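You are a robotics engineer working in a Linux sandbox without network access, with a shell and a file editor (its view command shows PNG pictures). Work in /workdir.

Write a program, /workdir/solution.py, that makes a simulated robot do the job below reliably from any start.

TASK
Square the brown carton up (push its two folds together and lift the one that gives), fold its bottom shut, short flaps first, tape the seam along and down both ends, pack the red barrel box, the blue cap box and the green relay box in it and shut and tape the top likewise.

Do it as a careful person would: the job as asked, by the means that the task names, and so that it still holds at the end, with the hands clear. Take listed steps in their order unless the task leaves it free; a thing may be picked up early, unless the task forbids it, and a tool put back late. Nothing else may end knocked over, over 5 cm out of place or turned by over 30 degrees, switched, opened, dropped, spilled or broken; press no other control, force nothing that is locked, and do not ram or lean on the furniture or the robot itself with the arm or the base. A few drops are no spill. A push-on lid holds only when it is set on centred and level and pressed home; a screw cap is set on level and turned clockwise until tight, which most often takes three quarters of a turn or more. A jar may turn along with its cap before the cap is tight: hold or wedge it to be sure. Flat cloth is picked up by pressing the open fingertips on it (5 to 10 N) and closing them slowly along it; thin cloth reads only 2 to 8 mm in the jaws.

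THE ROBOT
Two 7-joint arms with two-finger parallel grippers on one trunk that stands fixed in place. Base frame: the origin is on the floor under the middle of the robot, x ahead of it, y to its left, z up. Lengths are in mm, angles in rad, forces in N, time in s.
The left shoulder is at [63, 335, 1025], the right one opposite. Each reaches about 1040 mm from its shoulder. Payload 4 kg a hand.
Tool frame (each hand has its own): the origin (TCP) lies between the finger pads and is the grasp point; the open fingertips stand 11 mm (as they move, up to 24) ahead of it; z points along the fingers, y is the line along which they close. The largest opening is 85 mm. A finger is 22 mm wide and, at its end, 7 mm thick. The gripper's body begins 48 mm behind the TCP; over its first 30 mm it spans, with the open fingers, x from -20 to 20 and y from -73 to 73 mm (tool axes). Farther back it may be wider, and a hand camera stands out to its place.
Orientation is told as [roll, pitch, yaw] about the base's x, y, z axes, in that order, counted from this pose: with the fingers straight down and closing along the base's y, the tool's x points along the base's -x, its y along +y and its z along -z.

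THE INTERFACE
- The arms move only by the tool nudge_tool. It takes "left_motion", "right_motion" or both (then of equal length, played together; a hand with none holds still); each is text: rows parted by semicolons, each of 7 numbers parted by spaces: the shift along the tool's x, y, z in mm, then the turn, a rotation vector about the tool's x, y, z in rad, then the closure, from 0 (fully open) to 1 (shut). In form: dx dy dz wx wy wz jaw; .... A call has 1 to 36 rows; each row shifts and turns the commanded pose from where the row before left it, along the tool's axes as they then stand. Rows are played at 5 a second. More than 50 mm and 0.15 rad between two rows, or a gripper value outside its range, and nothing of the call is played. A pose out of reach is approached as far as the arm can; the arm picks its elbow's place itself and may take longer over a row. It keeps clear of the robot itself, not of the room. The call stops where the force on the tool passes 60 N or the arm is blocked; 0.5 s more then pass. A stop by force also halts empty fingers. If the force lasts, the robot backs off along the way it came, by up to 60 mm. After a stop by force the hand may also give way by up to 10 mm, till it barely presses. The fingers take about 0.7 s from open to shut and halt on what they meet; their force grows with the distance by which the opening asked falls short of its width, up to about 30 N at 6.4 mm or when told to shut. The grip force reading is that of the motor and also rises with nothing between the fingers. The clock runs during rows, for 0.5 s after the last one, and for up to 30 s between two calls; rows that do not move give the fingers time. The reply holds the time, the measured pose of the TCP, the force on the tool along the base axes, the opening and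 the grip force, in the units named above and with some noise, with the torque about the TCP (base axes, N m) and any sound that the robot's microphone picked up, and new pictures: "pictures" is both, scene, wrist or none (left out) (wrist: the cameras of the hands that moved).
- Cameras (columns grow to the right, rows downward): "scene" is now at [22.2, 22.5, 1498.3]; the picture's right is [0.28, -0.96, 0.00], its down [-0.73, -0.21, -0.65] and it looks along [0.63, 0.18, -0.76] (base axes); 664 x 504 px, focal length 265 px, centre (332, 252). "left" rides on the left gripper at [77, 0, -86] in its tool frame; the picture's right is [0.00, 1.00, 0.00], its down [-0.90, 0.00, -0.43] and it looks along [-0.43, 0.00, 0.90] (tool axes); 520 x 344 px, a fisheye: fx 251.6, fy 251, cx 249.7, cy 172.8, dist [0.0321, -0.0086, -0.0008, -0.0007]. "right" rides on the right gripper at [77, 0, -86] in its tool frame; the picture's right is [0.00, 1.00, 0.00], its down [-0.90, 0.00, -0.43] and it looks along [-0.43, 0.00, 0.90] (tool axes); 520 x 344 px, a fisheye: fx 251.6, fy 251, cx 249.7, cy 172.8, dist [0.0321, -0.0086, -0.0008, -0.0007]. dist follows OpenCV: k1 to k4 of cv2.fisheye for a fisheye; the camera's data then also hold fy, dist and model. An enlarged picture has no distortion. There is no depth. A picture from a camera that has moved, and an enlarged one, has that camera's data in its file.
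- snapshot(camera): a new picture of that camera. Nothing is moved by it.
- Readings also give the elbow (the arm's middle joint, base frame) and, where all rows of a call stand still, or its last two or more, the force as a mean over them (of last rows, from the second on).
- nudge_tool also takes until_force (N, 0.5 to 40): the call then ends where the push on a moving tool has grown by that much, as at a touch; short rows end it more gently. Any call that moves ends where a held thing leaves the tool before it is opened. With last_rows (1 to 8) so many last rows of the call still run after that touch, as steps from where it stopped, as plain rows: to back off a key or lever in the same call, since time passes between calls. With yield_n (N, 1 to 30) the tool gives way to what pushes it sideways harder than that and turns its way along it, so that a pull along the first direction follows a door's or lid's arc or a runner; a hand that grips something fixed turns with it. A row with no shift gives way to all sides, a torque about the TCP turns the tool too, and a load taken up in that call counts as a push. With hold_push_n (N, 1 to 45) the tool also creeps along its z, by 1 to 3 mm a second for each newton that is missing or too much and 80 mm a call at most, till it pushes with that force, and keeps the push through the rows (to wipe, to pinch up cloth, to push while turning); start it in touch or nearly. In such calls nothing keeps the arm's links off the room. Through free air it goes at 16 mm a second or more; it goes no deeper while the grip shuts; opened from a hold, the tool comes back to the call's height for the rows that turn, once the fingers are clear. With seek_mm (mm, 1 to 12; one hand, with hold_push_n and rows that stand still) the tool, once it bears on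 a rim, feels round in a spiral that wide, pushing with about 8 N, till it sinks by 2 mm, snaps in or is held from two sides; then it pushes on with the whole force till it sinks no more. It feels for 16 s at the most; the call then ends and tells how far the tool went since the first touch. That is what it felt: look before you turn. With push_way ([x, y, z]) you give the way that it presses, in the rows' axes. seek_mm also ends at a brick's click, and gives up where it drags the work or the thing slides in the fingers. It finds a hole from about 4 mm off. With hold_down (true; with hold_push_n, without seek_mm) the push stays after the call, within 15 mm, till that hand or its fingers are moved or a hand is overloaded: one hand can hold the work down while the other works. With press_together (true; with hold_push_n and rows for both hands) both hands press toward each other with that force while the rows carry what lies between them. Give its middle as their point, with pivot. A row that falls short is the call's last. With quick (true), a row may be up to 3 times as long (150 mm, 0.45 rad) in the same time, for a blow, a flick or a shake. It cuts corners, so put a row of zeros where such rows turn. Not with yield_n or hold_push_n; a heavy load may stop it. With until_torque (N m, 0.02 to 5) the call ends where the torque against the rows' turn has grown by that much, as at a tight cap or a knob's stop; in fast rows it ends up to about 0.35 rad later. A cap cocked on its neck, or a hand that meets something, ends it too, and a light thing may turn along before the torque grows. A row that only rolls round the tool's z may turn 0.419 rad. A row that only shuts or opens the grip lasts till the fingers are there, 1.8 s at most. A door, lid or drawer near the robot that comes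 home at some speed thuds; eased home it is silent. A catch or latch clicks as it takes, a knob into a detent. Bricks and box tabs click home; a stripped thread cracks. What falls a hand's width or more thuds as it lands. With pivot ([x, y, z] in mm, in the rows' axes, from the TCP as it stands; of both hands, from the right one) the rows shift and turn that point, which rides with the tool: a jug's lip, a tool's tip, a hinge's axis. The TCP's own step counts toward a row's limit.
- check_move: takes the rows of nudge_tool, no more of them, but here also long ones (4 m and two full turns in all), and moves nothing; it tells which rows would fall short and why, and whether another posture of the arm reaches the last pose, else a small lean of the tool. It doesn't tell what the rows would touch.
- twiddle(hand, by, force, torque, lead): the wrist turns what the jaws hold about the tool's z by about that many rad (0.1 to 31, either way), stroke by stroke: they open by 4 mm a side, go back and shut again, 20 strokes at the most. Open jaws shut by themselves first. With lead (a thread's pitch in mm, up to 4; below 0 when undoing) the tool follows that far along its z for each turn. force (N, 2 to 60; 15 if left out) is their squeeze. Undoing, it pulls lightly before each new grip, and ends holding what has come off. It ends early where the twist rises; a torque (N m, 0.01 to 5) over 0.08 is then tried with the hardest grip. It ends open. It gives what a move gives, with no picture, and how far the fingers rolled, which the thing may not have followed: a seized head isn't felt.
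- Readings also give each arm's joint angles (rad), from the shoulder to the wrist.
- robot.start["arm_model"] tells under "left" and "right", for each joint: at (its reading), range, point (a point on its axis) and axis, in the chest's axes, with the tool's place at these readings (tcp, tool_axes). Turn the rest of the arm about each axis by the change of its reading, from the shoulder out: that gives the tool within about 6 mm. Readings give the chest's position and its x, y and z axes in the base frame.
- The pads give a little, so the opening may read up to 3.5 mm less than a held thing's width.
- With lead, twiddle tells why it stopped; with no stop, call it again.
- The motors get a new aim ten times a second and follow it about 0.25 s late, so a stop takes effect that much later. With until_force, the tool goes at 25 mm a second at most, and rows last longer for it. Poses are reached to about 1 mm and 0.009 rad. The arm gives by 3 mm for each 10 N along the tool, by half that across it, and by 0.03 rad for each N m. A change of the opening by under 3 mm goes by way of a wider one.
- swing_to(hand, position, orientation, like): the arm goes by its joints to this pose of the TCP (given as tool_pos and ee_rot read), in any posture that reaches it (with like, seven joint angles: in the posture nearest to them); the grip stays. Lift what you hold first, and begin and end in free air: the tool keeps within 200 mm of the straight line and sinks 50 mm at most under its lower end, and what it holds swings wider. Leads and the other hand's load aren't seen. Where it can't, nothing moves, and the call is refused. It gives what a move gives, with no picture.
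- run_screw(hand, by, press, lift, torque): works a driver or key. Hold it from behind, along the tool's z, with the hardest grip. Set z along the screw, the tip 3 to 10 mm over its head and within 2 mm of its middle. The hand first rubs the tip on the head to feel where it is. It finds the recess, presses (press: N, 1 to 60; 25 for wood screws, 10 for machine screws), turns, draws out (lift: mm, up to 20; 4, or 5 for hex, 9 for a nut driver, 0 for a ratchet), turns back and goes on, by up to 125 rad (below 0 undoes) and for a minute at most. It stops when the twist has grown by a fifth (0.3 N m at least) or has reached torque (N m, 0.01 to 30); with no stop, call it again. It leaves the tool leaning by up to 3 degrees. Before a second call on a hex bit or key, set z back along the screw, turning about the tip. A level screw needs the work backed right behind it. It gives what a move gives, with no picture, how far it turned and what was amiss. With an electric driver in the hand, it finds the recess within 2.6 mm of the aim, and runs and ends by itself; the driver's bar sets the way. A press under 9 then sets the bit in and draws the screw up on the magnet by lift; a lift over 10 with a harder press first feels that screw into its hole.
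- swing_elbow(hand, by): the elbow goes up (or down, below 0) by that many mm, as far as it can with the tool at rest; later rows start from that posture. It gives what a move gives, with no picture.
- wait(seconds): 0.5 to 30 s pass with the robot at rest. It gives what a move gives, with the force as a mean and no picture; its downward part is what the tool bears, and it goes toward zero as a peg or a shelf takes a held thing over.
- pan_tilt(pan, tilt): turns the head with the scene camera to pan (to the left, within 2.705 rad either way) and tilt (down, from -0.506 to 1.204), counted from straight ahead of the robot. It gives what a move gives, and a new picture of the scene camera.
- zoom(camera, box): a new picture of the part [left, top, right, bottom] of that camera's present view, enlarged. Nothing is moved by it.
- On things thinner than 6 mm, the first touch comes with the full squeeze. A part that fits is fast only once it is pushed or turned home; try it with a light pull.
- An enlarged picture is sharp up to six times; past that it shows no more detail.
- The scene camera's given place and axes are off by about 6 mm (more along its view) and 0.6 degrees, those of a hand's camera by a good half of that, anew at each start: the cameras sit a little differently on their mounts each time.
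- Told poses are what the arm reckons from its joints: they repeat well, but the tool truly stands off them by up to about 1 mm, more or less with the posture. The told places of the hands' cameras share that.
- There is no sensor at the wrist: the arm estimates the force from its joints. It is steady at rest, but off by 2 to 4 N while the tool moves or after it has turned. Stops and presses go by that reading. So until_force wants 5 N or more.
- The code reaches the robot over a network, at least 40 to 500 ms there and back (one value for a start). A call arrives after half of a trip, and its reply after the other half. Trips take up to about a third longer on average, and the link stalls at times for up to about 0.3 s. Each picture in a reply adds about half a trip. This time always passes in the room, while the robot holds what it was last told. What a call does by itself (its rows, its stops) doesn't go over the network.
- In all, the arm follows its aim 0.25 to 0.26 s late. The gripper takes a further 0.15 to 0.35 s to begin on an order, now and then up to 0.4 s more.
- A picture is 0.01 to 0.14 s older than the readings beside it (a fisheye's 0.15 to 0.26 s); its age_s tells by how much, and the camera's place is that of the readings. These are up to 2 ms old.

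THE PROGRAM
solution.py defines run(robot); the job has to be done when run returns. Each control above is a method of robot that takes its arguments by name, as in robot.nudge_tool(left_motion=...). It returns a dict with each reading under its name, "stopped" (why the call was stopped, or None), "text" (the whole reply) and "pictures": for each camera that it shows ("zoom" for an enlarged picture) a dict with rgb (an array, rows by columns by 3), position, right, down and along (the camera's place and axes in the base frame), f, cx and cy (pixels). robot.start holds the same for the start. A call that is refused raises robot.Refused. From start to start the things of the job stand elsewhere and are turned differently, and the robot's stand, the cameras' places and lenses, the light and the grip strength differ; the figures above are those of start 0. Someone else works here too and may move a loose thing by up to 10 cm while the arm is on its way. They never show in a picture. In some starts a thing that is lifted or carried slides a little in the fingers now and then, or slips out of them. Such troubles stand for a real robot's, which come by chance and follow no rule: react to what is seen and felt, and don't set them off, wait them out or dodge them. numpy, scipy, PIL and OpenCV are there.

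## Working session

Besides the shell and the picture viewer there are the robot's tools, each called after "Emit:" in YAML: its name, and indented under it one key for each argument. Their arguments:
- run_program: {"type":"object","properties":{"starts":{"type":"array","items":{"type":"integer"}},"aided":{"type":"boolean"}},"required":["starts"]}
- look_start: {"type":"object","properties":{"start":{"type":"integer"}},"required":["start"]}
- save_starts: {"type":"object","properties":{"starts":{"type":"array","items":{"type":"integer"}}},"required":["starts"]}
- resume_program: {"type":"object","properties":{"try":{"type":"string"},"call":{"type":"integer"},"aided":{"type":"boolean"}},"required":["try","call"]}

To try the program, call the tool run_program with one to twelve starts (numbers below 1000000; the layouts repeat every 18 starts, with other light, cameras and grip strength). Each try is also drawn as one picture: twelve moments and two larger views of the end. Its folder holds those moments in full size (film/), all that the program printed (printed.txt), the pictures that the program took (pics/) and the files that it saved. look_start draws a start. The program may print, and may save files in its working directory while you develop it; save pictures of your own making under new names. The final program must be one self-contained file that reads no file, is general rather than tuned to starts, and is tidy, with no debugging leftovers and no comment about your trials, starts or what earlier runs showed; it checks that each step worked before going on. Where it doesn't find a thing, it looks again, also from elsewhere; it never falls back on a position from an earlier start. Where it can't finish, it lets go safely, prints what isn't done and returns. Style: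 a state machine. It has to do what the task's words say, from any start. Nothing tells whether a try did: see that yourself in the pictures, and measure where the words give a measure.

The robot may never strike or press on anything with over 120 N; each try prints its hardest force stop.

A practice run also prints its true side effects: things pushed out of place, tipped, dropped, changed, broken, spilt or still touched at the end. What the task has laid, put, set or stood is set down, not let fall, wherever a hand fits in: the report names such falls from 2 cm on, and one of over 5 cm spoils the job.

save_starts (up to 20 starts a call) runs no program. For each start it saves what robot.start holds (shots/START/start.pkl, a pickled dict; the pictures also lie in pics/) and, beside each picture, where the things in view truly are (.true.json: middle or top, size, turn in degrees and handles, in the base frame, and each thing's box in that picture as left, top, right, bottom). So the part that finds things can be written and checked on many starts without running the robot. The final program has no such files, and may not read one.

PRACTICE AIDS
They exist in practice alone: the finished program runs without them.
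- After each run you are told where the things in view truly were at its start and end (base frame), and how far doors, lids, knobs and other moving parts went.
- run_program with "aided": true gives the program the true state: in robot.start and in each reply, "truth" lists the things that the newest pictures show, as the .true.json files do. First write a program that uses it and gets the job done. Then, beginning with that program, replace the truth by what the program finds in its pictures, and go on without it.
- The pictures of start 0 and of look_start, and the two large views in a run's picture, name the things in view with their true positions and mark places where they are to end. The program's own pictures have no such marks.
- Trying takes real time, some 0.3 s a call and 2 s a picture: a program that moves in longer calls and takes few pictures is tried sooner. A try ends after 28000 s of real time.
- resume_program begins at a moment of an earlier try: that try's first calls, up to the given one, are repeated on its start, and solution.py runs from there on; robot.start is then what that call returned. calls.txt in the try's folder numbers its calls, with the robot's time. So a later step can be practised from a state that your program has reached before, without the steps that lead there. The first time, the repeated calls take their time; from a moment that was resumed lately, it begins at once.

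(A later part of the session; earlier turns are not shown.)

```bash
cd /workdir && cat src/c_model.py src/d_eyes.py; cat dev/stub.py dev/main.py
```

```text
def corners(xs, ys, zs):
    return np.array(list(itertools.product(xs, ys, zs)), float)


class Carton(NamedTuple):
    """Where the carton is and what shape it has."""
    stance: str  # lying, inverted (bottom up), on end or upright
    place: np.ndarray  # the middle of the side that it rests on
    yaw: float  # the direction of its long walls
    shear: float = 0  # how far the tube is from square
    short: float = 0  # how far the upper short flaps are folded
    long: float = 0  # how far the upper long flaps are folded

    colour, name = 'brown', 'carton'

    def heading(self):
        """How far it is turned from facing the robot, ready to be tumbled."""
        return self.yaw - 90 * (self.stance == 'lying')

    def extent(self):
        """Its half sizes ahead, to the left and downward, ready to be tumbled."""
        length, width, tube = HALF_LENGTH + SKIN, HALF_WIDTH + SKIN, LONG_HINGE + FLAP
        return vec(*{'lying': (tube, length, width),
                     'inverted': (length, width, tube),
                     'on end': (LONG_HINGE + SKIN, width, length),
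                     'upright': (length, width, LONG_HINGE + SKIN)}[self.stance])

    def frame(self):
        return turn(UP, self.yaw)

    def across(self):
        return vec(sind(self.shear), cosd(self.shear), 0)

    def point(self, x, y, z):
        """A point given along, across and up from the middle of the tube."""
        return self.place + self.frame() @ vec(x, y, z + self.extent()[2])

    def top(self, x, y, z):
        """A point given along, across and up from the middle of the upper seam."""
        return self.point(x, y, LONG_HINGE + SKIN + z)

    def toward(self, other, t):
        return Carton(self.stance, *(a + (b - a) * t for a, b in zip(self[1:], other[1:])))

    def solids(self, eye):
        if self.stance == 'lying':
            wall = corners((1 - FOLD, FOLD - 1), (1 - LONG_HINGE - FLAP, LONG_HINGE + FLAP - 1), (1, 6))
            parts = [np.vstack([wall, wall + SHORT_WALL * vec(-sind(self.shear), 0, cosd(self.shear))])]
        elif self.stance == 'on end':
            ahead, left, down = self.extent()
            parts = [corners((-ahead, LONG_HINGE + FLAP - 2), (-left, left), (0, 2 * down))]
        else:
            along, across = (HALF_LENGTH + SKIN) * AHEAD, (HALF_WIDTH + SKIN) * self.across()
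            middle = self.extent()[2]
            parts = [corners((-1, 1), (-1, 1), (0, middle + LONG_HINGE)) @ (along, across, UP)]
            for out, edge, hinge, angle in ((along, across, SHORT_HINGE, self.short),
                                            (across, along, LONG_HINGE, self.long)):
                for wall in (out, -out):
                    flap = UP * cosd(angle) - unit(wall) * sind(angle)
                    parts.append(corners((-.98, .98), (0, FLAP), (1,))
                                 @ (edge, flap, wall + UP * (middle + hinge)))
        return [self.place + part @ self.frame().T for part in parts]


class Box(NamedTuple):
    """One of the boxes to be packed."""
    colour: str
    place: np.ndarray  # the middle of the side that it rests on
    yaw: float
    roll: float = 0  # about its length, from lying label up

    @property
    def name(self):
        return f'{self.colour} box'

    def on_each_side(self):
        return [self._replace(roll=(self.roll + roll) % 360) for roll in range(0, 360, 90)]

    def grasp(self):
        return Pose(self.place + BOX_GRIP * UP, turn(UP, 38 + wrap(self.yaw - 38, 180)) @ BOX_HAND, .2)

    def size(self):
        """Its length, width and height as it lies."""
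        return np.abs(turn(AHEAD, self.roll) @ BOXES[self.colour])

    def solids(self, eye):
        """Its coloured faces that are in view: the sides and a band of the label."""
        R = turn(UP, self.yaw) @ turn(AHEAD, self.roll)
        centre, both = self.place + UP * self.size()[2] / 2, (-.5, .5)
        faces = [(UP, corners(both, (.08, .5), (.5,))), (-UP, corners(both, both, (-.5,)))]
        for side in both:
            faces += [(side * AHEAD, corners((side,), both, both)), (side * LEFT, corners(both, (side,), both))]
        faces = [(R @ normal, centre + face * BOXES[self.colour] @ R.T) for normal, face in faces]
        return [face for normal, face in faces if normal @ (eye - face[0]) > 0]


class Gun(NamedTuple):
    """The tape gun, lying on its side."""
    place: np.ndarray
    yaw: float
    roll: float = 0  # 180 if it is upside down

    colour, name = 'orange and red', 'tape gun'

    def frame(self):
        return turn(UP, self.yaw) @ turn(LEFT, -self.roll / 36) @ turn(AHEAD, self.roll)

    def point(self, offset):
        return self.place + GUN_HALF_WIDTH * UP + offset @ self.frame().T

    def solids(self, eye):
        roll = [(ROLL_RADIUS * cosd(a), ROLL_RADIUS * sind(a), z) for a in range(0, 360, 15) for z in (-27, 20)]
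        strip = np.array([(x, y, z) for x, y in ((85, -17), (130, -56)) for z in (-26, 20)])
        return [self.point(part) for part in (GUN_ROLL + roll, strip, corners((-152, -30), (-26, -8), (-15, 12)))]


def disc(radius):
    return cv2.getStructuringElement(cv2.MORPH_ELLIPSE, (2 * round(radius) + 1,) * 2)


def outlines_of(mask):
    return cv2.findContours(mask, cv2.RETR_EXTERNAL, cv2.CHAIN_APPROX_SIMPLE)[0]


def on_table(point):
    return 180 < point[0] < 980 and -570 < point[1] < 620


def white_of(picture):
    """The colour in which a picture shows white things."""
    level = picture['rgb'].min(axis=2)
    return np.median(picture['rgb'][level >= np.percentile(level, 85)], axis=0)


class View:
    """A picture without distortion, and what can be told from it."""

    # Middle and half width of the hue, and the least saturation.
    COLOURS = {'brown': (32, 18, .2), 'orange and red': (15, 32, .28),
               'red': (0, 16, .35), 'green': (130, 45, .3), 'blue': (222, 25, .55)}

    def __init__(self, picture, white, offset=np.zeros(6)):
        self.rgb = cv2.GaussianBlur(np.float32(picture['rgb'] / white), (0, 0), .8)
        self.f, self.centre = picture['f'], vec(picture['cx'], picture['cy']) - .5
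        self.told = vec(*picture['position']), np.array([picture[k] for k in ('right', 'down', 'along')])
        self.correct(offset)
        self.clear = np.ones(self.rgb.shape[:2], np.uint8)  # where nothing else is in the way

    def correct(self, offset):
        """Shift and turn the camera from its told place."""
        position, R = self.told
        self.eye, self.R = position + offset[:3] @ R, turn(offset[3:], 1) @ R

    def project(self, points):
        local = (points - self.eye) @ self.R.T
        return self.centre + self.f * local[..., :2] / np.maximum(local[..., 2:], 50)

    def lift(self, pixel, z):
        """The point at the height z that a pixel shows."""
        ray = np.r_[(pixel - self.centre) / self.f, 1] @ self.R
        return self.eye + ray * (z - self.eye[2]) / min(ray[2], -.05)

    def scale(self, point):
        """Pixels to the millimetre."""
        return self.f / max((point - self.eye) @ self.R[2], 150)

    def colours_at(self, points):
        pixels = np.float32(self.project(points))
        return cv2.remap(self.rgb, pixels[..., 0], pixels[..., 1], cv2.INTER_LINEAR)

    def draw(self, solids):
        canvas = np.zeros_like(self.clear)
        for solid in solids:
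            cv2.fillConvexPoly(canvas, cv2.convexHull(np.int32(self.project(solid) * 16)), 1, shift=4)
        return canvas

    def shape(self, thing):
        """Where the picture should have the thing's colour."""
        shape = self.draw(thing.solids(self.eye))
        if isinstance(thing, Gun) and thing.roll:
            shape &= 1 - self.draw([thing.point(GUN_PLATE)])
        return shape

    def mask(self, colour):
        middle, half, least = self.COLOURS[colour]
        hue, saturation, value = cv2.split(cv2.cvtColor(self.rgb, cv2.COLOR_RGB2HSV))
        return ((np.abs(wrap(hue - middle)) < half) & (saturation > least) & (value > .04)) * self.clear

    def patches(self, colour):
        """Where the largest patches of a colour lie on the table."""
        mask = cv2.morphologyEx(self.mask(colour), cv2.MORPH_CLOSE, disc(3))
        _, _, stats, middles = cv2.connectedComponentsWithStats(mask)
        spots = [self.lift(middles[k], TABLE + 30) for k in 1 + np.argsort(-stats[1:, cv2.CC_STAT_AREA])]
        return list(filter(on_table, spots))[:3]

    def evidence(self, thing):
        """1 where the picture has the thing's colour, -1 where it has not, 0 where it is hidden."""
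        mask = cv2.morphologyEx(self.mask(thing.colour), cv2.MORPH_CLOSE, disc(3 * self.scale(thing.place)))
        if isinstance(thing, Carton):
            cv2.drawContours(mask, outlines_of(mask), -1, 1, cv2.FILLED)
        return np.float32(2. * mask - 1) * self.clear

    def misfit(self, thing, unseen=1):
        """The share of a thing's outline that does not fit; unseen if it is all hidden."""
        evidence, scale = self.evidence(thing), self.scale(thing.place)
        inside = self.shape(thing)
        around, core = cv2.dilate(inside, disc(10 * scale)) - inside, cv2.erode(inside, disc(15 * scale))
        wrong = np.sum((inside - .8 * core) * (evidence < 0)) + np.sum(around * (evidence > 0))
        doubt = 30 * scale ** 2 + .02 * np.sum(inside * (evidence == 0))
        return (wrong + unseen * doubt) / (np.sum((inside - .8 * core) * self.clear) + doubt)

    def fit(self, guesses, free=()):
        """Vary the place, yaw and free fields of the best guesses till an outline covers its colour."""
        scale = self.scale(guesses[0].place)
        evidence = cv2.GaussianBlur(self.evidence(guesses[0]), (0, 0), max(1, 1.5 * scale))

        def varied(thing, steps):
            turned = {name: getattr(thing, name) + step for name, step in zip(('yaw', *free), steps[2:])}
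            return thing._replace(place=thing.place + vec(*steps[:2], 0), **turned)

        def loss(thing):
            return -np.vdot(evidence, np.float32(self.shape(thing))) / scale ** 2

        def refined(thing):
            for size in (12, -3):
                simplex = size * np.eye(len(free) + 4)[:, 1:]
                thing = varied(thing, minimize(
                    lambda steps: loss(varied(thing, steps)) + np.linalg.norm(steps), simplex[0],
                    method='Nelder-Mead', options={'initial_simplex': simplex, 'xatol': .3, 'fatol': 20}).x)
            return thing

        return min(map(refined, sorted(guesses, key=loss)[:6]), key=loss)

    def fit_near(self, spot, radius, guesses, free=()):
        """Fit the guesses, turned any way, to what has their colour within a radius of a spot."""
        def middle_of(mask):
            moments = cv2.moments(mask)
            return self.lift(vec(moments['m10'], moments['m01']) / max(moments['m00'], 1), spot[2])

        def centred(thing):
            thing = thing._replace(place=vec(*spot[:2], thing.place[2]))
            return thing._replace(place=thing.place + middle - middle_of(self.shape(thing)))

        ring = spot + radius * np.array([(cosd(a), sind(a), 0) for a in range(0, 360, 30)])
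        middle = middle_of(self.mask(guesses[0].colour) & self.draw([ring]))
        turns = range(-75, 91, 15) if isinstance(guesses[0], Carton) else range(-170, 181, 10)
        return self.fit([centred(guess._replace(yaw=guess.yaw + angle)) for guess in guesses for angle in turns], free)

    def contrast(self, first, last, across):
        """How much the faintest part of a stripe between two points differs from its sides."""
        offsets = np.add.outer((-45, 0, 45), (-12, -8, 8, 12)).reshape(-1, 1) * across
        colours = np.log(self.colours_at(np.linspace(first, last, 24)[:, None] + offsets) + .02)
        sides = colours.reshape(12, 2, 3, 4, 3).mean(axis=(1, 3))
        return np.linalg.norm(vec(-.5, 1, -.5) @ sides, axis=1).min()


class Eyes:
    """Finds things on the table with the scene camera, and checks the work."""

    HEAD = ((0, .9), (.45, .95), (-.45, .95))
    WORST_FIT = .24
    # The fingers, body and camera of a hand, in the tool's axes.
    HAND = (corners((-15, 15), (-58, 58), (-30, 27)), corners((-26, 26), (-77, 77), (-100, -20)),
            corners((-62, 62), (-47, 47), (-135, -60)), corners((30, 105), (-40, 40), (-135, -72)))

    def __init__(self, rig):
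        self.rig = rig
        self.offset = np.zeros(6)  # of the scene camera on its mount
        self.white = {camera: white_of(picture) for camera, picture in rig.reply['pictures'].items()}
        self.scene = None
        self.known = {}  # the carton and the gun, by colour
        self.drawings = []

    def turn_head(self, pan, tilt):
        self.scene = self.rig.call('pan_tilt', pan=pan, tilt=tilt)['pictures']['scene']
        self.white['scene'] = white_of(self.scene)

    def overview(self):
        return View(self.scene, self.white['scene'], self.offset)

    def zoom(self, points, margin):
        """An enlarged view of these points and so many millimetres around them."""
        scene = self.overview()
        size, pixels = vec(*scene.clear.shape[::-1]), scene.project(points)
        low, high = pixels.min(axis=0), pixels.max(axis=0)
        half = size / 2 * np.clip(max((high - low + 2 * margin * scene.scale(points[0])) / size), 1 / 6, 1)
        middle = np.clip((low + high) / 2, half, size - half)
        reply = self.rig.call('zoom', camera='scene', box=np.r_[middle - half, middle + half].tolist())
        return View(reply['pictures']['zoom'], self.white['scene'], self.offset)

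    def from_hand(self, hand):
        reply = self.rig.call('zoom', camera=hand, box=[20, 5, 480, 339])
        return View(reply['pictures']['zoom'], self.white[hand])

    def screened(self, view, colour):
        """The view, less the arms and the known things of other colours."""
        solids = [solid for other in self.known.values() if other.colour != colour
                  for solid in other.solids(view.eye)]
        hidden = cv2.dilate(view.draw(solids + self.drawings), disc(2))
        for hand, arm in self.rig.arms.items():
            p, R, joints, _ = arm.forward(self.rig.joints(hand))
            hidden |= view.draw([p + part @ R.T for part in self.HAND])
            chain = [joints[1], joints[3], joints[5], p - 150 * R[:, 2]]
            for point in np.vstack(np.linspace(chain[:-1], chain[1:], 12)):
                cv2.circle(hidden, np.int32(view.project(point)).tolist(), round(56 * view.scale(point)), 1, -1)
        view.clear = 1 - hidden
        return view

    def view_of(self, things):
        eye = vec(*self.scene['position'])
        points = np.vstack([solid for thing in things for solid in thing.solids(eye)])
        return self.screened(self.zoom(points, 35), things[0].colour)

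    def measure(self, guesses, free=()):
        """The thing near the guesses, or None if it is not there."""
        for _ in range(2):
            view = self.view_of(guesses)
            thing = view.fit(guesses, free)
            if distance(thing, guesses[0]) < 20:
                break
            guesses = [thing]
        if view.misfit(thing) > self.WORST_FIT or not on_table(thing.place):
            return None
        if not isinstance(thing, Box):
            self.known[thing.colour] = thing
        return thing

    def examine(self, spot, guesses, free):
        """The thing that lies turned any way near a spot, or None."""
        radius = 1.2 * np.linalg.norm(np.vstack(guesses[0].solids(spot)) - guesses[0].place, axis=1).max() + 20
        view = self.screened(self.zoom(spot[None], radius), guesses[0].colour)
        thing = view.fit_near(spot, radius, guesses, free)
        return self.measure([thing], free) if view.misfit(thing) < 2 * self.WORST_FIT else None

    def search(self, *guesses, free=()):
        """Look for a thing all over the table, with the head turned several ways."""
        for head in self.HEAD:
            self.turn_head(*head)
            spots = self.screened(self.overview(), guesses[0].colour).patches(guesses[0].colour)
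            thing = next(filter(None, (self.examine(spot, guesses, free) for spot in spots)), None)
            if head != self.HEAD[0]:
                self.turn_head(*self.HEAD[0])
            if thing:
                return thing
        raise Trouble(f'the {guesses[0].name} is not to be seen')

    def find(self, *guesses, free=()):
        """Look for a thing where it should be, and else all over the table."""
        return self.measure(guesses, free) or self.search(*guesses, free=free)

    def confirm(self, thing):
        """Make sure that nobody has moved a thing while the hands came near."""
        view = self.view_of([thing])
        seen, misfit = view.fit([thing]), view.misfit(thing, unseen=0)
        shifted = distance(seen, thing) > 6 or abs(seen.yaw - thing.yaw) > 6
        if misfit > 1.5 * self.WORST_FIT or shifted and misfit > view.misfit(seen, unseen=0) + .02:
            raise Trouble(f'the {thing.name} has moved')

    def note_drawings(self):
        """Remember the brown drawings on the leaflet, not to take them for the carton."""
        view = self.screened(self.zoom(corners((650, 950), (-400, 300), (TABLE, TABLE + 150)), 0), None)
        mask = cv2.dilate(view.mask('brown'), disc(2))
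        patches = [np.array([view.lift(pixel, TABLE + 80) for pixel in cv2.convexHull(outline)[:, 0]])
                   for outline in outlines_of(mask)]
        self.drawings = [patch for patch in patches if patch[:, 0].min() > 600]

    def table_edge(self):
        """How far ahead the table begins: the sharpest step from dark to bright."""
        xs = np.arange(200., 600.)
        grid = corners(xs, np.arange(-400, 401, 10), (TABLE,)).reshape(len(xs), -1, 3)
        level = np.log(self.overview().colours_at(grid).max(axis=2) + .05)
        return xs[4 + np.argmax(np.median(level[8:] - level[:-8], axis=1))]

    def sight_tips(self, hand):
        """A view of the shut fingertips against the carton, their place and their pixel."""
        pose = self.rig.measured(hand)
        tip = pose.p + reach_of_tips(SHUT) * pose.R[:, 2]
        view = self.zoom(tip[None], 60)
        pixel, scale = view.project(tip), view.scale(tip)
        fingers = corners((-10.5, 10.5), (-6, 6), (-40, -1)), corners((-7, 7), (-12.5, 12.5), (-60, -5))
        low, high = np.int32(pixel - vec(22, 16) * scale), np.int32(pixel + vec(22, 16) * scale)
        pattern = view.draw([tip + part @ pose.R.T for part in fingers])[low[1]:high[1], low[0]:high[0]]
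        error, _, found, _ = cv2.minMaxLoc(cv2.matchTemplate(1 - view.mask('brown'), pattern, cv2.TM_SQDIFF))
        if error < .1 * pattern.size and np.linalg.norm(found - low) < 45 * scale:
            return view, tip, pixel + found - low
        return None

    def calibrate(self, sightings):
        """Find how the scene camera sits on its mount from where it shows the fingertips."""
        if len(sightings) < 4:
            raise Trouble('the fingertips are not to be seen')

        def residuals(offset):
            errors = [offset / (6, 6, 9, .6, .6, .6)]
            for view, tip, pixel in sightings:
                view.correct(offset)
                errors.append((view.project(tip) - pixel) / view.scale(tip) / .7)
            return np.concatenate(errors)

        self.offset = least_squares(residuals, self.offset, loss='soft_l1', f_scale=2).x

    def hub(self):
        """Where the right hand's camera shows the red hub of the gun that it holds."""
        mask = cv2.morphologyEx(self.from_hand('right').mask('red'), cv2.MORPH_OPEN, disc(4))
        largest = [cv2.convexHull(outline) for outline in sorted(outlines_of(mask), key=cv2.contourArea)[-1:]]
        return cv2.drawContours(np.zeros_like(mask), largest, -1, 1, cv2.FILLED)


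import builtins, pickle, sys, functools
_log=open('log.txt','w'); _tr=open('trace.txt','w')
def log(*a): builtins.print(*a,file=_log,flush=True)
def print(*a): log('!!',*a,'@%d'%NC[0])
np.set_printoptions(precision=1,suppress=True,linewidth=200)
_call=Rig.call; TRUTH={}; NC=[0]; SAVED=[]; MEAS=[]; INHAND={}; LAST={'z':0}
NAMES={'red':'red barrel box','blue':'blue cap box','green':'green relay box','orange and red':'red tape gun'}
I=lambda v:','.join('%d'%round(x) for x in v)
def _line():
    f=sys._getframe(); out=[]
    while f:
        if isinstance(f.f_locals.get('self'),Job) and f.f_code.co_name!='run': out.append('%s:%d'%(f.f_code.co_name,f.f_lineno-f.f_code.co_firstlineno))
        f=f.f_back
    return '/'.join(out[::-1])
def _flaps():
    out=[]
    for n,t in sorted(TRUTH.items()):
        if 'now' in t and abs(t['now'])>4.5 and abs(t['now']-90)>4.5 and n not in('right wall','back wall'): out.append(''.join(w[0] for w in n.split()).upper().replace('BF','b').replace('TF','t')+'=%.0f'%t['now'])
        elif n=='brown carton': out.insert(0,'C%s y%g t%s'%(I(t['centre']),t['yaw'],t.get('tilt')))
    return ' '.join(out)
def call(s,control,**kw):
    NC[0]+=1; o=_call(s,control,**kw); LAST['z']+=control=='zoom'
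    if 'truth' in o:
        TRUTH.clear()
        for t in o['truth']: TRUTH[t['name'].replace('brown carton ','')]=t
    if 'left_elbow' in o:
        builtins.print(NC[0],control[:7],_line(),'t%.0f'%o['time_s'],*['%s p%s q%s F%s w%.0f|'%(h[0],I(s.measured(h,0).p),I(s.joints(h)*100),I(s.force(h)),s.width(h)) for h in HANDS],_flaps(),o.get('heard',''),(o.get('stopped') or '')[:40],file=_tr,flush=True)
        for h in HANDS:
            if not s.held[h]: INHAND.pop(h,None); continue
            m=s.measured(h,0); c=[(np.linalg.norm(vec(*TRUTH[n]['centre'])-m.p),n) for n in NAMES.values() if n in TRUTH]
            if h not in INHAND and c and min(c)[0]<90: INHAND[h]=[min(c)[1],vec(0,0,14*(h=='left'))]
            if h in INHAND and INHAND[h][0] in TRUTH:
                t=TRUTH[INHAND[h][0]]; d=(GUN_HAND if h=='right' else np.eye(3))@m.R.T@(t['centre']-m.p)+(GUN_GRIP if h=='right' else 0)
                if np.linalg.norm(((d-INHAND[h][1])*(1,0,1)))>4: log('  INHAND',t['name'][:9],I(d),'tilt',t.get('tilt'),'@%d'%NC[0],_line(),'w%.0f'%s.width(h)); INHAND[h][1]=d
        if 'thud' in str(o.get('heard')): log('  THUD',NC[0],_line())
    if o.get('stopped') and 'left the tool' not in o['stopped']: log('  STOP',NC[0],_line(),o['stopped'][:60])
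    return o
Rig.call=call
def true(c):
    T=TRUTH
    try:
        if not isinstance(c,Carton): t=T[NAMES[c.colour]]; return c._replace(place=vec(*t['centre'][:2],TABLE),yaw=c.yaw+wrap(t['yaw']-c.yaw))
        if c.stance=='lying': t=T['brown carton']; return c._replace(place=vec(*t['centre'][:2],TABLE),yaw=t['yaw']+180)
        m=(vec(*T['brown carton']['centre'])+T['back wall']['centre'])/2; m[2]=TABLE
        if c.stance=='on end': return c._replace(place=m)
        v=vec(*T['brown carton']['centre'])-T['back wall']['centre']; yaw=c.yaw+wrap(T['brown carton']['yaw']-c.yaw,180)
        return c._replace(place=m,yaw=yaw,shear=wrap(yaw+90-np.degrees(np.arctan2(v[1],v[0])),180))
    except KeyError: return None
_fit=View.fit
def fit(v,g,free=()):
    r=_fit(v,g,free); who=sys._getframe(1).f_code.co_name
    if who=='fit_near': return r
    s=LAST['job'].eyes; t=true(r); m=v.misfit(r,who!='confirm')
    with np.printoptions(precision=4,threshold=10**9): MEAS.append(repr(dict(n=LAST['z']-1,state=LAST['state'],who=who,g=g,free=free,t=t,r=r,m=m,q={h:s.rig.joints(h) for h in HANDS},e={k:v for k,v in vars(s).items() if k not in('rig','scene')})))
    pickle.dump((MEAS,{k:s.rig.robot.start[k] for k in('arm_model','chest position')}),open('meas.pkl','wb'))
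    e=[] if t is None else [*(r.place-t.place)[:2],r.yaw-t.yaw]
    log('  SEE' if m>.17 or max(np.abs(e+[0]))>5.5 else '  see',who[0],getattr(r,'stance',r.colour)[:6],I([*r.place[:2],*r[r._fields.index('yaw'):]]),'m%.2f'%m,'e'+I(e)); return r
View.fit=fit
_cal=Eyes.calibrate
def cal(s,S): _cal(s,S); log('  cal' if len(S)==6 else '  CAL',len(S),s.offset,'edge',s.table_edge())
Eyes.calibrate=cal
_con=View.contrast
def con(v,*a): c=_con(v,*a); log('  C%.2f'%c); return c
View.contrast=con
_hub=Eyes.hub
def hub(s):
    h=_hub(s); r=LAST['job'].hub
    if LAST['state']!='take_gun': log('  H%.0f'%(100*np.sum(h!=r)/max(r.sum(),1)))
    return h
Eyes.hub=hub
def _state(f):
    @functools.wraps(f)
    def g(job):
        s=job.eyes; log('==',f.__name__,NC[0]); LAST.update(state=f.__name__,job=job)
        d={k:v for k,v in vars(job).items() if k not in('rig','eyes','visits','interrupted','hub')}; e={k:v for k,v in vars(s).items() if k not in('rig','scene')}
        with np.printoptions(precision=4,threshold=10**9): SAVED.append((NC[0],f.__name__,repr((d,e,s.rig.held,{h:s.rig.aim[h].jaw for h in HANDS}))))
        pickle.dump(SAVED,open('saved.pkl','wb'))
        try: return f(job)
        except Trouble as t:
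            import traceback; log('  AT','/'.join('%s:%d'%(fr.f_code.co_name,n-fr.f_code.co_firstlineno) for fr,n in list(traceback.walk_tb(t.__traceback__))[1:3])); raise
    return g
for _n in 'recover survey lay_out square check_stance true_up fold_short turn_to_tape fold_long fetch_gun flip_gun take_gun tape lay_gun_down inspect_tape turn_over turn_to_pack take_box look_inside pack_box make_room'.split():
    if hasattr(Job,_n): setattr(Job,_n,_state(getattr(Job,_n)))


def run(robot):
    robot.start.setdefault('pictures',{}); job=Job(robot); state=job.survey
    if RESUME:
        n,name,r=pickle.loads(RESUME); NC[0]=n; d,e,job.rig.held,jaw=eval(r,dict(vars(np),**globals())); vars(job).update(d); vars(job.eyes).update(e); state=getattr(job,name); job.eyes.turn_head(0,.9)
        for h in HANDS: job.rig.aim[h]=job.rig.aim[h].gripping(jaw[h])
    job.run(state)
```

Emit:
run_program:
  starts: [7,10,0]
  aided: true

```text
start 7: the program ran to its end; ended at 229 s after 121 calls; force stops 0; side effects: none; picture: runs/053_start7/film.png
truly, at the start (base frame, mm): brown carton middle [490.0, -68.0, 742.0], turned -98.0 degrees; red barrel box middle [333.0, 208.0, 755.0], turned 59.0 degrees; brown carton inside top [448.0, -62.0, 818.0], turned -98.0 degrees; blue cap box middle [597.0, 111.0, 758.0], turned -18.0 degrees; green relay box middle [452.0, 251.0, 756.0], turned -124.0 degrees; brown carton back wall middle [469.0, -216.0, 751.0], turned to 178.0 degrees (shut 90.0, open 0.0); brown carton back top flap middle [555.0, -228.0, 751.0], turned to 0.0 degrees (shut 90.0, open 0.0); brown carton front top flap middle [575.0, -79.0, 742.0], turned to 0.0 degrees (shut 90.0, open 0.0); brown carton back bottom flap middle [384.0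, -204.0, 751.0], turned to 0.0 degrees (shut 90.0, open 0.0); brown carton left wall middle [494.0, -33.0, 748.0], turned to 2.0 degrees (shut 90.0, open 0.0); brown carton left top flap middle [576.0, -44.0, 748.0], turned to 0.0 degrees (shut 90.0, open 0.0); brown carton front bottom flap middle [404.0, -56.0, 742.0], turned to 0.0 degrees (shut 90.0, open 0.0); brown carton left bottom flap middle [413.0, -22.0, 748.0], turned to 0.0 degrees (shut 90.0, open 0.0); leaflet middle [791.0, -39.0, 873.0], turned -85.0 degrees; red tape gun middle [459.0, -431.0, 769.0], turned 10.0 degrees
truly, at the end (base frame, mm): brown carton middle [508.0, -53.0, 742.0], turned -91.0 degrees; red barrel box middle [333.0, 208.0, 755.0], turned 59.0 degrees; brown carton inside top [466.0, -53.0, 818.0], turned -91.0 degrees; blue cap box middle [597.0, 111.0, 758.0], turned -18.0 degrees; green relay box middle [452.0, 251.0, 756.0], turned -124.0 degrees; red tape gun middle [515.0, -424.0, 769.0], turned 16.0 degrees; brown carton back bottom flap middle [420.0, -202.0, 751.0], turned to 0.0 degrees (shut 90.0, open 0.0); brown carton back wall middle [506.0, -203.0, 751.0], turned to 178.0 degrees (shut 90.0, open 0.0); brown carton back top flap middle [593.0, -204.0, 751.0], turned to 0.0 degrees (shut 90.0, open 0.0)
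truly, parts that move: brown carton back wall turns from 90 (shut) to 0 (open) degrees: 178 at the start, 178 to 178 on the way, 178 at the end; brown carton back top flap turns from 90 (shut) to 0 (open) degrees: 0 at the start, 0 to 0 on the way, 0 at the end; brown carton front top flap turns from 90 (shut) to 0 (open) degrees: 0 at the start, 0 to 0.2 on the way, 0.2 at the end; brown carton back bottom flap turns from 90 (shut) to 0 (open) degrees: 0 at the start, 0 to 0 on the way, 0 at the end; brown carton left wall turns from 90 (shut) to 0 (open) degrees: 2 at the start, 2 to 2 on the way, 2 at the end; brown carton left top flap turns from 90 (shut) to 0 (open) degrees: 0 at the start, 0 to 0 on the way, 0 at the end; brown carton front bottom flap turns from 90 (shut) to 0 (open) degrees: 0 at the start, 0 to 0.1 on the way, 0.1 at the end; brown carton left bottom flap turns from 90 (shut) to 0 (open) degrees: 0 at the start, 0 to 0 on the way, 0 at the end

start 10: the program ran to its end; ended at 252 s after 114 calls; force stops 0; side effects: none; picture: runs/053_start10/film.png
truly, at the start (base frame, mm): brown carton middle [626.0, -5.0, 742.0], turned -75.0 degrees; red barrel box middle [527.0, 199.0, 755.0], turned -140.0 degrees; brown carton inside top [586.0, -16.0, 818.0], turned -75.0 degrees; blue cap box middle [683.0, 193.0, 758.0], turned 76.0 degrees; green relay box middle [681.0, 364.0, 756.0], turned 117.0 degrees; brown carton back bottom flap middle [583.0, -172.0, 751.0], turned to 0.0 degrees (shut 90.0, open 0.0); brown carton back wall middle [666.0, -149.0, 751.0], turned to 178.0 degrees (shut 90.0, open 0.0); brown carton front bottom flap middle [543.0, -28.0, 742.0], turned to 0.0 degrees (shut 90.0, open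 0.0); brown carton left bottom flap middle [537.0, 7.0, 748.0], turned to 0.0 degrees (shut 90.0, open 0.0); brown carton left wall middle [617.0, 29.0, 748.0], turned to 2.0 degrees (shut 90.0, open 0.0); brown carton back top flap middle [749.0, -126.0, 751.0], turned to 0.0 degrees (shut 90.0, open 0.0); red tape gun middle [659.0, -381.0, 769.0], turned 10.0 degrees; brown carton front top flap middle [709.0, 18.0, 742.0], turned to 0.0 degrees (shut 90.0, open 0.0); brown carton left top flap middle [696.0, 51.0, 748.0], turned to 0.0 degrees (shut 90.0, open 0.0)
truly, at the end (base frame, mm): brown carton middle [582.0, -4.0, 742.0], turned -90.0 degrees; red barrel box middle [527.0, 199.0, 755.0], turned -140.0 degrees; brown carton inside top [540.0, -4.0, 818.0], turned -90.0 degrees; blue cap box middle [683.0, 193.0, 758.0], turned 76.0 degrees; green relay box middle [681.0, 364.0, 756.0], turned 117.0 degrees; brown carton back bottom flap middle [497.0, -155.0, 751.0], turned to 0.0 degrees (shut 90.0, open 0.0); red tape gun middle [658.0, -381.0, 769.0], turned 10.0 degrees; brown carton right wall middle [583.0, -189.0, 744.0], turned to 2.0 degrees (shut 90.0, open 0.0); brown carton back wall middle [583.0, -154.0, 751.0], turned to 178.0 degrees (shut 90.0, open 0.0); brown carton right top flap middle [666.0, -189.0, 744.0], turned to 0.0 degrees (shut 90.0, open 0.0)
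truly, parts that move: brown carton back bottom flap turns from 90 (shut) to 0 (open) degrees: 0 at the start, 0 to 0 on the way, 0 at the end; brown carton back wall turns from 90 (shut) to 0 (open) degrees: 178 at the start, 178 to 178 on the way, 178 at the end; brown carton front bottom flap turns from 90 (shut) to 0 (open) degrees: 0 at the start, 0 to 0.1 on the way, 0.1 at the end; brown carton left bottom flap turns from 90 (shut) to 0 (open) degrees: 0 at the start, 0 to 0 on the way, 0 at the end; brown carton left wall turns from 90 (shut) to 0 (open) degrees: 2 at the start, 2 to 2 on the way, 2 at the end; brown carton back top flap turns from 90 (shut) to 0 (open) degrees: 0 at the start, 0 to 0 on the way, 0 at the end; brown carton front top flap turns from 90 (shut) to 0 (open) degrees: 0 at the start, 0 to 0.1 on the way, 0.1 at the end; brown carton left top flap turns from 90 (shut) to 0 (open) degrees: 0 at the start, 0 to 0 on the way, 0 at the end

start 0: the program ran to its end; ended at 214 s after 136 calls; force stops 0; side effects: w gun on the floor; picture: runs/053_start0/film.png
truly, at the start (base frame, mm): brown carton middle [595.0, 85.0, 742.0], turned -90.0 degrees; red barrel box middle [557.0, 268.0, 755.0], turned 126.0 degrees; brown carton inside top [553.0, 85.0, 818.0], turned -90.0 degrees; blue cap box middle [609.0, 408.0, 758.0], turned -42.0 degrees; green relay box middle [746.0, 320.0, 756.0], turned -67.0 degrees; brown carton back bottom flap middle [509.0, -65.0, 751.0], turned to 0.0 degrees (shut 90.0, open 0.0); brown carton front bottom flap middle [509.0, 85.0, 742.0], turned to 0.0 degrees (shut 90.0, open 0.0); brown carton left bottom flap middle [513.0, 120.0, 748.0], turned to 0.0 degrees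 (shut 90.0, open 0.0); brown carton left wall middle [595.0, 120.0, 748.0], turned to 2.0 degrees (shut 90.0, open 0.0); brown carton back wall middle [595.0, -65.0, 751.0], turned to 178.0 degrees (shut 90.0, open 0.0); brown carton left top flap middle [677.0, 120.0, 748.0], turned to 0.0 degrees (shut 90.0, open 0.0); brown carton front top flap middle [681.0, 85.0, 742.0], turned to 0.0 degrees (shut 90.0, open 0.0); brown carton back top flap middle [681.0, -65.0, 751.0], turned to 0.0 degrees (shut 90.0, open 0.0)
truly, at the end (base frame, mm): brown carton middle [528.0, 49.0, 742.0], turned -91.0 degrees; red barrel box middle [557.0, 268.0, 755.0], turned 126.0 degrees; brown carton inside top [486.0, 49.0, 818.0], turned -91.0 degrees; blue cap box middle [609.0, 408.0, 758.0], turned -42.0 degrees; green relay box middle [746.0, 320.0, 756.0], turned -67.0 degrees; brown carton right wall middle [527.0, -136.0, 744.0], turned to 2.0 degrees (shut 90.0, open 0.0); brown carton back bottom flap middle [441.0, -100.0, 751.0], turned to 0.0 degrees (shut 90.0, open 0.0); brown carton back wall middle [527.0, -101.0, 751.0], turned to 178.0 degrees (shut 90.0, open 0.0); brown carton left bottom flap middle [446.0, 85.0, 748.0], turned to 0.0 degrees (shut 90.0, open 0.0); wide-bore barrel middle [600.0, -560.0, 752.0], turned -90.0 degrees; brown carton right top flap middle [609.0, -137.0, 744.0], turned to 0.0 degrees (shut 90.0, open 0.0); brown carton left wall middle [529.0, 84.0, 748.0], turned to 2.0 degrees (shut 90.0, open 0.0)
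truly, parts that move: brown carton back bottom flap turns from 90 (shut) to 0 (open) degrees: 0 at the start, 0 to 0 on the way, 0 at the end; brown carton front bottom flap turns from 90 (shut) to 0 (open) degrees: 0 at the start, 0 to 0.1 on the way, 0.1 at the end; brown carton left bottom flap turns from 90 (shut) to 0 (open) degrees: 0 at the start, 0 to 0 on the way, 0 at the end; brown carton left wall turns from 90 (shut) to 0 (open) degrees: 2 at the start, 2 to 2 on the way, 2 at the end; brown carton back wall turns from 90 (shut) to 0 (open) degrees: 178 at the start, 178 to 178 on the way, 178 at the end; brown carton left top flap turns from 90 (shut) to 0 (open) degrees: 0 at the start, 0 to 0 on the way, 0 at the end; brown carton front top flap turns from 90 (shut) to 0 (open) degrees: 0 at the start, 0 to 0.1 on the way, 0.1 at the end; brown carton back top flap turns from 90 (shut) to 0 (open) degrees: 0 at the start, 0 to 0 on the way, 0 at the end
```

```bash
cd /workdir && python3 dev/logs.py 053 v; cat dev/logs.py
```

```text
053_start0 sv [SEE m lying 598,78,90,88,0,0 m0.05 e3,-7,0] [cal 6 [-6.9 0.9 2.1 0.2 0. -0.1] edge 397.0] [see m lying 593,85,90,88,0,0 m0.05 e-2,0,0] [SEE m orange 607,-330,10,0 m0.17 e-2,1,0] [see m red 556,267,126,0 m0.05 e-1,-1,0] [see m green 744,318,-68,0 m0.10 e-2,-2,-1] [see m blue 608,406,-43,0 m0.11 e-1,-2,-1] lo [see m lying 593,85,90,88,0,0 m0.05 e-2,0,0] [see c lying 593,86,90,88,0,0 m0.04 e-2,1,0] lo [see m lying 526,49,90,88,0,0 m0.05 e-2,0,1] lo flip_gun [see c orange 607,-331,10,0 m0.09 e-2,0,0] [THUD 68 lay_out:4/flip_gun:16/put:4] fg [SEE m orange 972,-502,-32,180 m1.00 e] [SEE m orange 1014,-209,16,180 m1.00 e] [AT fetch_gun:3/gun_is_home:1] [!! fetch_gun: the tape gun is not to be seen @84] rec fg [SEE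 m orange 873,-548,22,0 m1.00 e] [SEE m orange 848,-632,12,0 m1.00 e] [AT fetch_gun:3/gun_is_home:1] [!! fetch_gun: the tape gun is not to be seen @97] rec fg [SEE m orange 894,-448,-78,180 m1.00 e] [SEE m orange 868,-426,-26,180 m1.00 e] [AT fetch_gun:3/gun_is_home:1] [!! fetch_gun: the tape gun is not to be seen @110] rec fg [SEE m orange 889,-267,-69,180 m1.00 e] [SEE m orange 857,38,20,180 m1.00 e] [AT fetch_gun:3/gun_is_home:1] [!! fetch_gun: the tape gun is not to be seen @123] rec fg [SEE m orange 890,-450,-71,180 m1.00 e] [SEE m orange 866,-423,-26,180 m1.00 e] [AT fetch_gun:3/gun_is_home:1] [!! fetch_gun: the tape gun is not to be seen @136] [!! Not done: put the tape gun back @136]
053_start10 sv [SEE m lying 639,-4,106,88,0,0 m0.10 e13,1,1] [cal 6 [ 0.3 1.2 8.9 0.7 -0.1 0. ] edge 447.0] [see m lying 624,-4,106,88,0,0 m0.05 e-2,1,1] [SEE m orange 659,-380,10,0 m0.17 e0,1,0] [see m red 525,200,-140,0 m0.07 e-2,1,0] [see m green 680,364,117,0 m0.05 e-1,0,0] [see m blue 682,194,76,0 m0.08 e-1,1,0] lo [see m lying 624,-4,106,88,0,0 m0.05 e-2,1,1] [see c lying 624,-3,106,88,0,0 m0.04 e-2,2,1] lo [see m lying 580,-3,91,88,0,0 m0.05 e-2,1,1] lo flip_gun [see c orange 657,-380,10,0 m0.11 e-2,1,0] fg [SEE m orange 536,-425,25,180 m0.23 e-6,5,0] [SEE m orange 536,-425,25,180 m0.18 e-6,5,0] [SEE c orange 536,-425,25,180 m0.20 e-6,5,0] [INHAND red tape 12,-36,-22 tilt 176 @80 fetch_gun:14/put:2 w22] fg [SEE m orange 658,-375,11,180 m0.19 e-6,4,1] flip_gun [SEE c orange 659,-374,11,180 m0.27 e-5,5,1] fg [see m orange 526,-393,26,0 m0.17 e-1,1,1] [see m orange 526,-393,25,0 m0.15 e-1,1,0] [see c orange 525,-394,25,0 m0.12 e-2,0,0] [INHAND red tape 9,-1,-17 tilt 0 @109 fetch_gun:14/put:2 w22] fg [see m orange 657,-380,10,0 m0.12 e-1,1,0]
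053_start7 sv [SEE m lying 482,-58,83,88,0,0 m0.04 e-8,10,1] [CAL 5 [ 6. -1.6 10.6 -0. -0.2 0.4] edge 249.0] [see m lying 487,-66,83,88,0,0 m0.06 e-3,2,1] [see m orange 461,-429,11,0 m0.12 e2,2,1] [see m red 330,207,60,0 m0.05 e-3,-1,1] [see m green 448,250,-124,0 m0.11 e-4,-1,0] [see m blue 593,111,-17,0 m0.11 e-4,0,1] lo [see m lying 487,-66,83,88,0,0 m0.06 e-3,2,1] [see c lying 487,-66,83,88,0,0 m0.04 e-3,2,1] lo [see m lying 506,-52,90,88,0,0 m0.06 e-2,1,1] lo flip_gun [see c orange 461,-429,10,0 m0.13 e2,2,0] [AT flip_gun:16/put:2] [AT lay_out:4/g:6] [!! lay_out: the load slipped out of the right @63] rec cs [see m lying 507,-53,90,89,0,0 m0.05 e-1,0,1] lo flip_gun [see c orange 517,-422,16,0 m0.13 e2,2,0] [AT flip_gun:15/<lambda>:0] [AT lay_out:4/g:6] [!! lay_out: the tape gun has moved @71] rec cs [see m lying 506,-53,90,90,0,0 m0.05 e-2,0,1] lo flip_gun [see c orange 517,-422,16,0 m0.13 e2,2,0] [AT flip_gun:15/<lambda>:0] [AT lay_out:4/g:6] [!! lay_out: the tape gun has moved @80] rec cs [see m lying 506,-52,90,89,0,0 m0.05 e-2,1,1] lo flip_gun [see c orange 517,-422,16,0 m0.13 e2,2,0] [AT flip_gun:15/<lambda>:0] [AT lay_out:4/g:6] [!! lay_out: the tape gun has moved @89] rec cs [see m lying 506,-52,90,90,0,0 m0.05 e-2,1,1] lo flip_gun [see c orange 517,-422,16,0 m0.12 e2,2,0] [AT flip_gun:15/<lambda>:0] [AT lay_out:4/g:6] [!! lay_out: the tape gun has moved @98] rec cs [see m lying 506,-53,91,90,0,0 m0.05 e-2,0,2] lo flip_gun [see c orange 518,-422,16,0 m0.12 e3,2,0] [AT flip_gun:15/<lambda>:0] [AT lay_out:4/g:6] [!! lay_out: the tape gun has moved @107] rec cs [see m lying 506,-53,90,90,0,0 m0.05 e-2,0,1] lo flip_gun [see c orange 517,-422,16,0 m0.12 e2,2,0] [AT flip_gun:15/<lambda>:0] [AT lay_out:4/g:6] [!! lay_out: the tape gun has moved @116] rec cs [see m lying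 506,-53,90,90,0,0 m0.05 e-2,0,1] [!! Not done: square the carton, fold the bottom shut, tape the bottom, pack the red box, p]
import sys,glob,re
R=sorted(glob.glob('/workdir/runs/*')); pre=sys.argv[1] if len(sys.argv)>1 else R[-1].split('/')[-1][:3]
AB=dict(survey='sv',lay_out='lo',square='sq',check_stance='cs',true_up='tu',fold_short='fs',turn_to_tape='tt',fold_long='fl',take_gun='tg',tape='T',lay_gun_down='lg',inspect_tape='it',turn_over='to',turn_to_pack='tp',take_box='tb',pack_box='pb',fetch_gun='fg',recover='rec',make_room='mr')
for d in R:
    if not d.split('/')[-1].startswith(pre): continue
    out=[]
    for l in open(d+'/log.txt'):
        w=l.split()
        if w[0]=='==': out.append(AB.get(w[1],w[1]))
        elif len(sys.argv)<3 and (re.fullmatch(r'H\d',w[0]) or w[0]=='!!' and w[2]=='stopped' or w[:3]==['SEE','m','lying'] and len(out)==1): pass
        elif w[0] not in('see','cal') or len(sys.argv)>2: out.append(' '.join(w) if len(w)==1 else '['+' '.join(w).replace('stopped in ','').replace('the force on the tool','F').replace(' hand','')[:90]+']')
    print(d.split('/')[-1],' '.join(out).replace('sv lo lo sq cs tu tu fs tt fl tg T','A').replace('to cs to cs tp tb pb tb pb mr tb pb tb fs tt fl tg T','B')[:9999 if len(sys.argv)>2 else 1300])
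```

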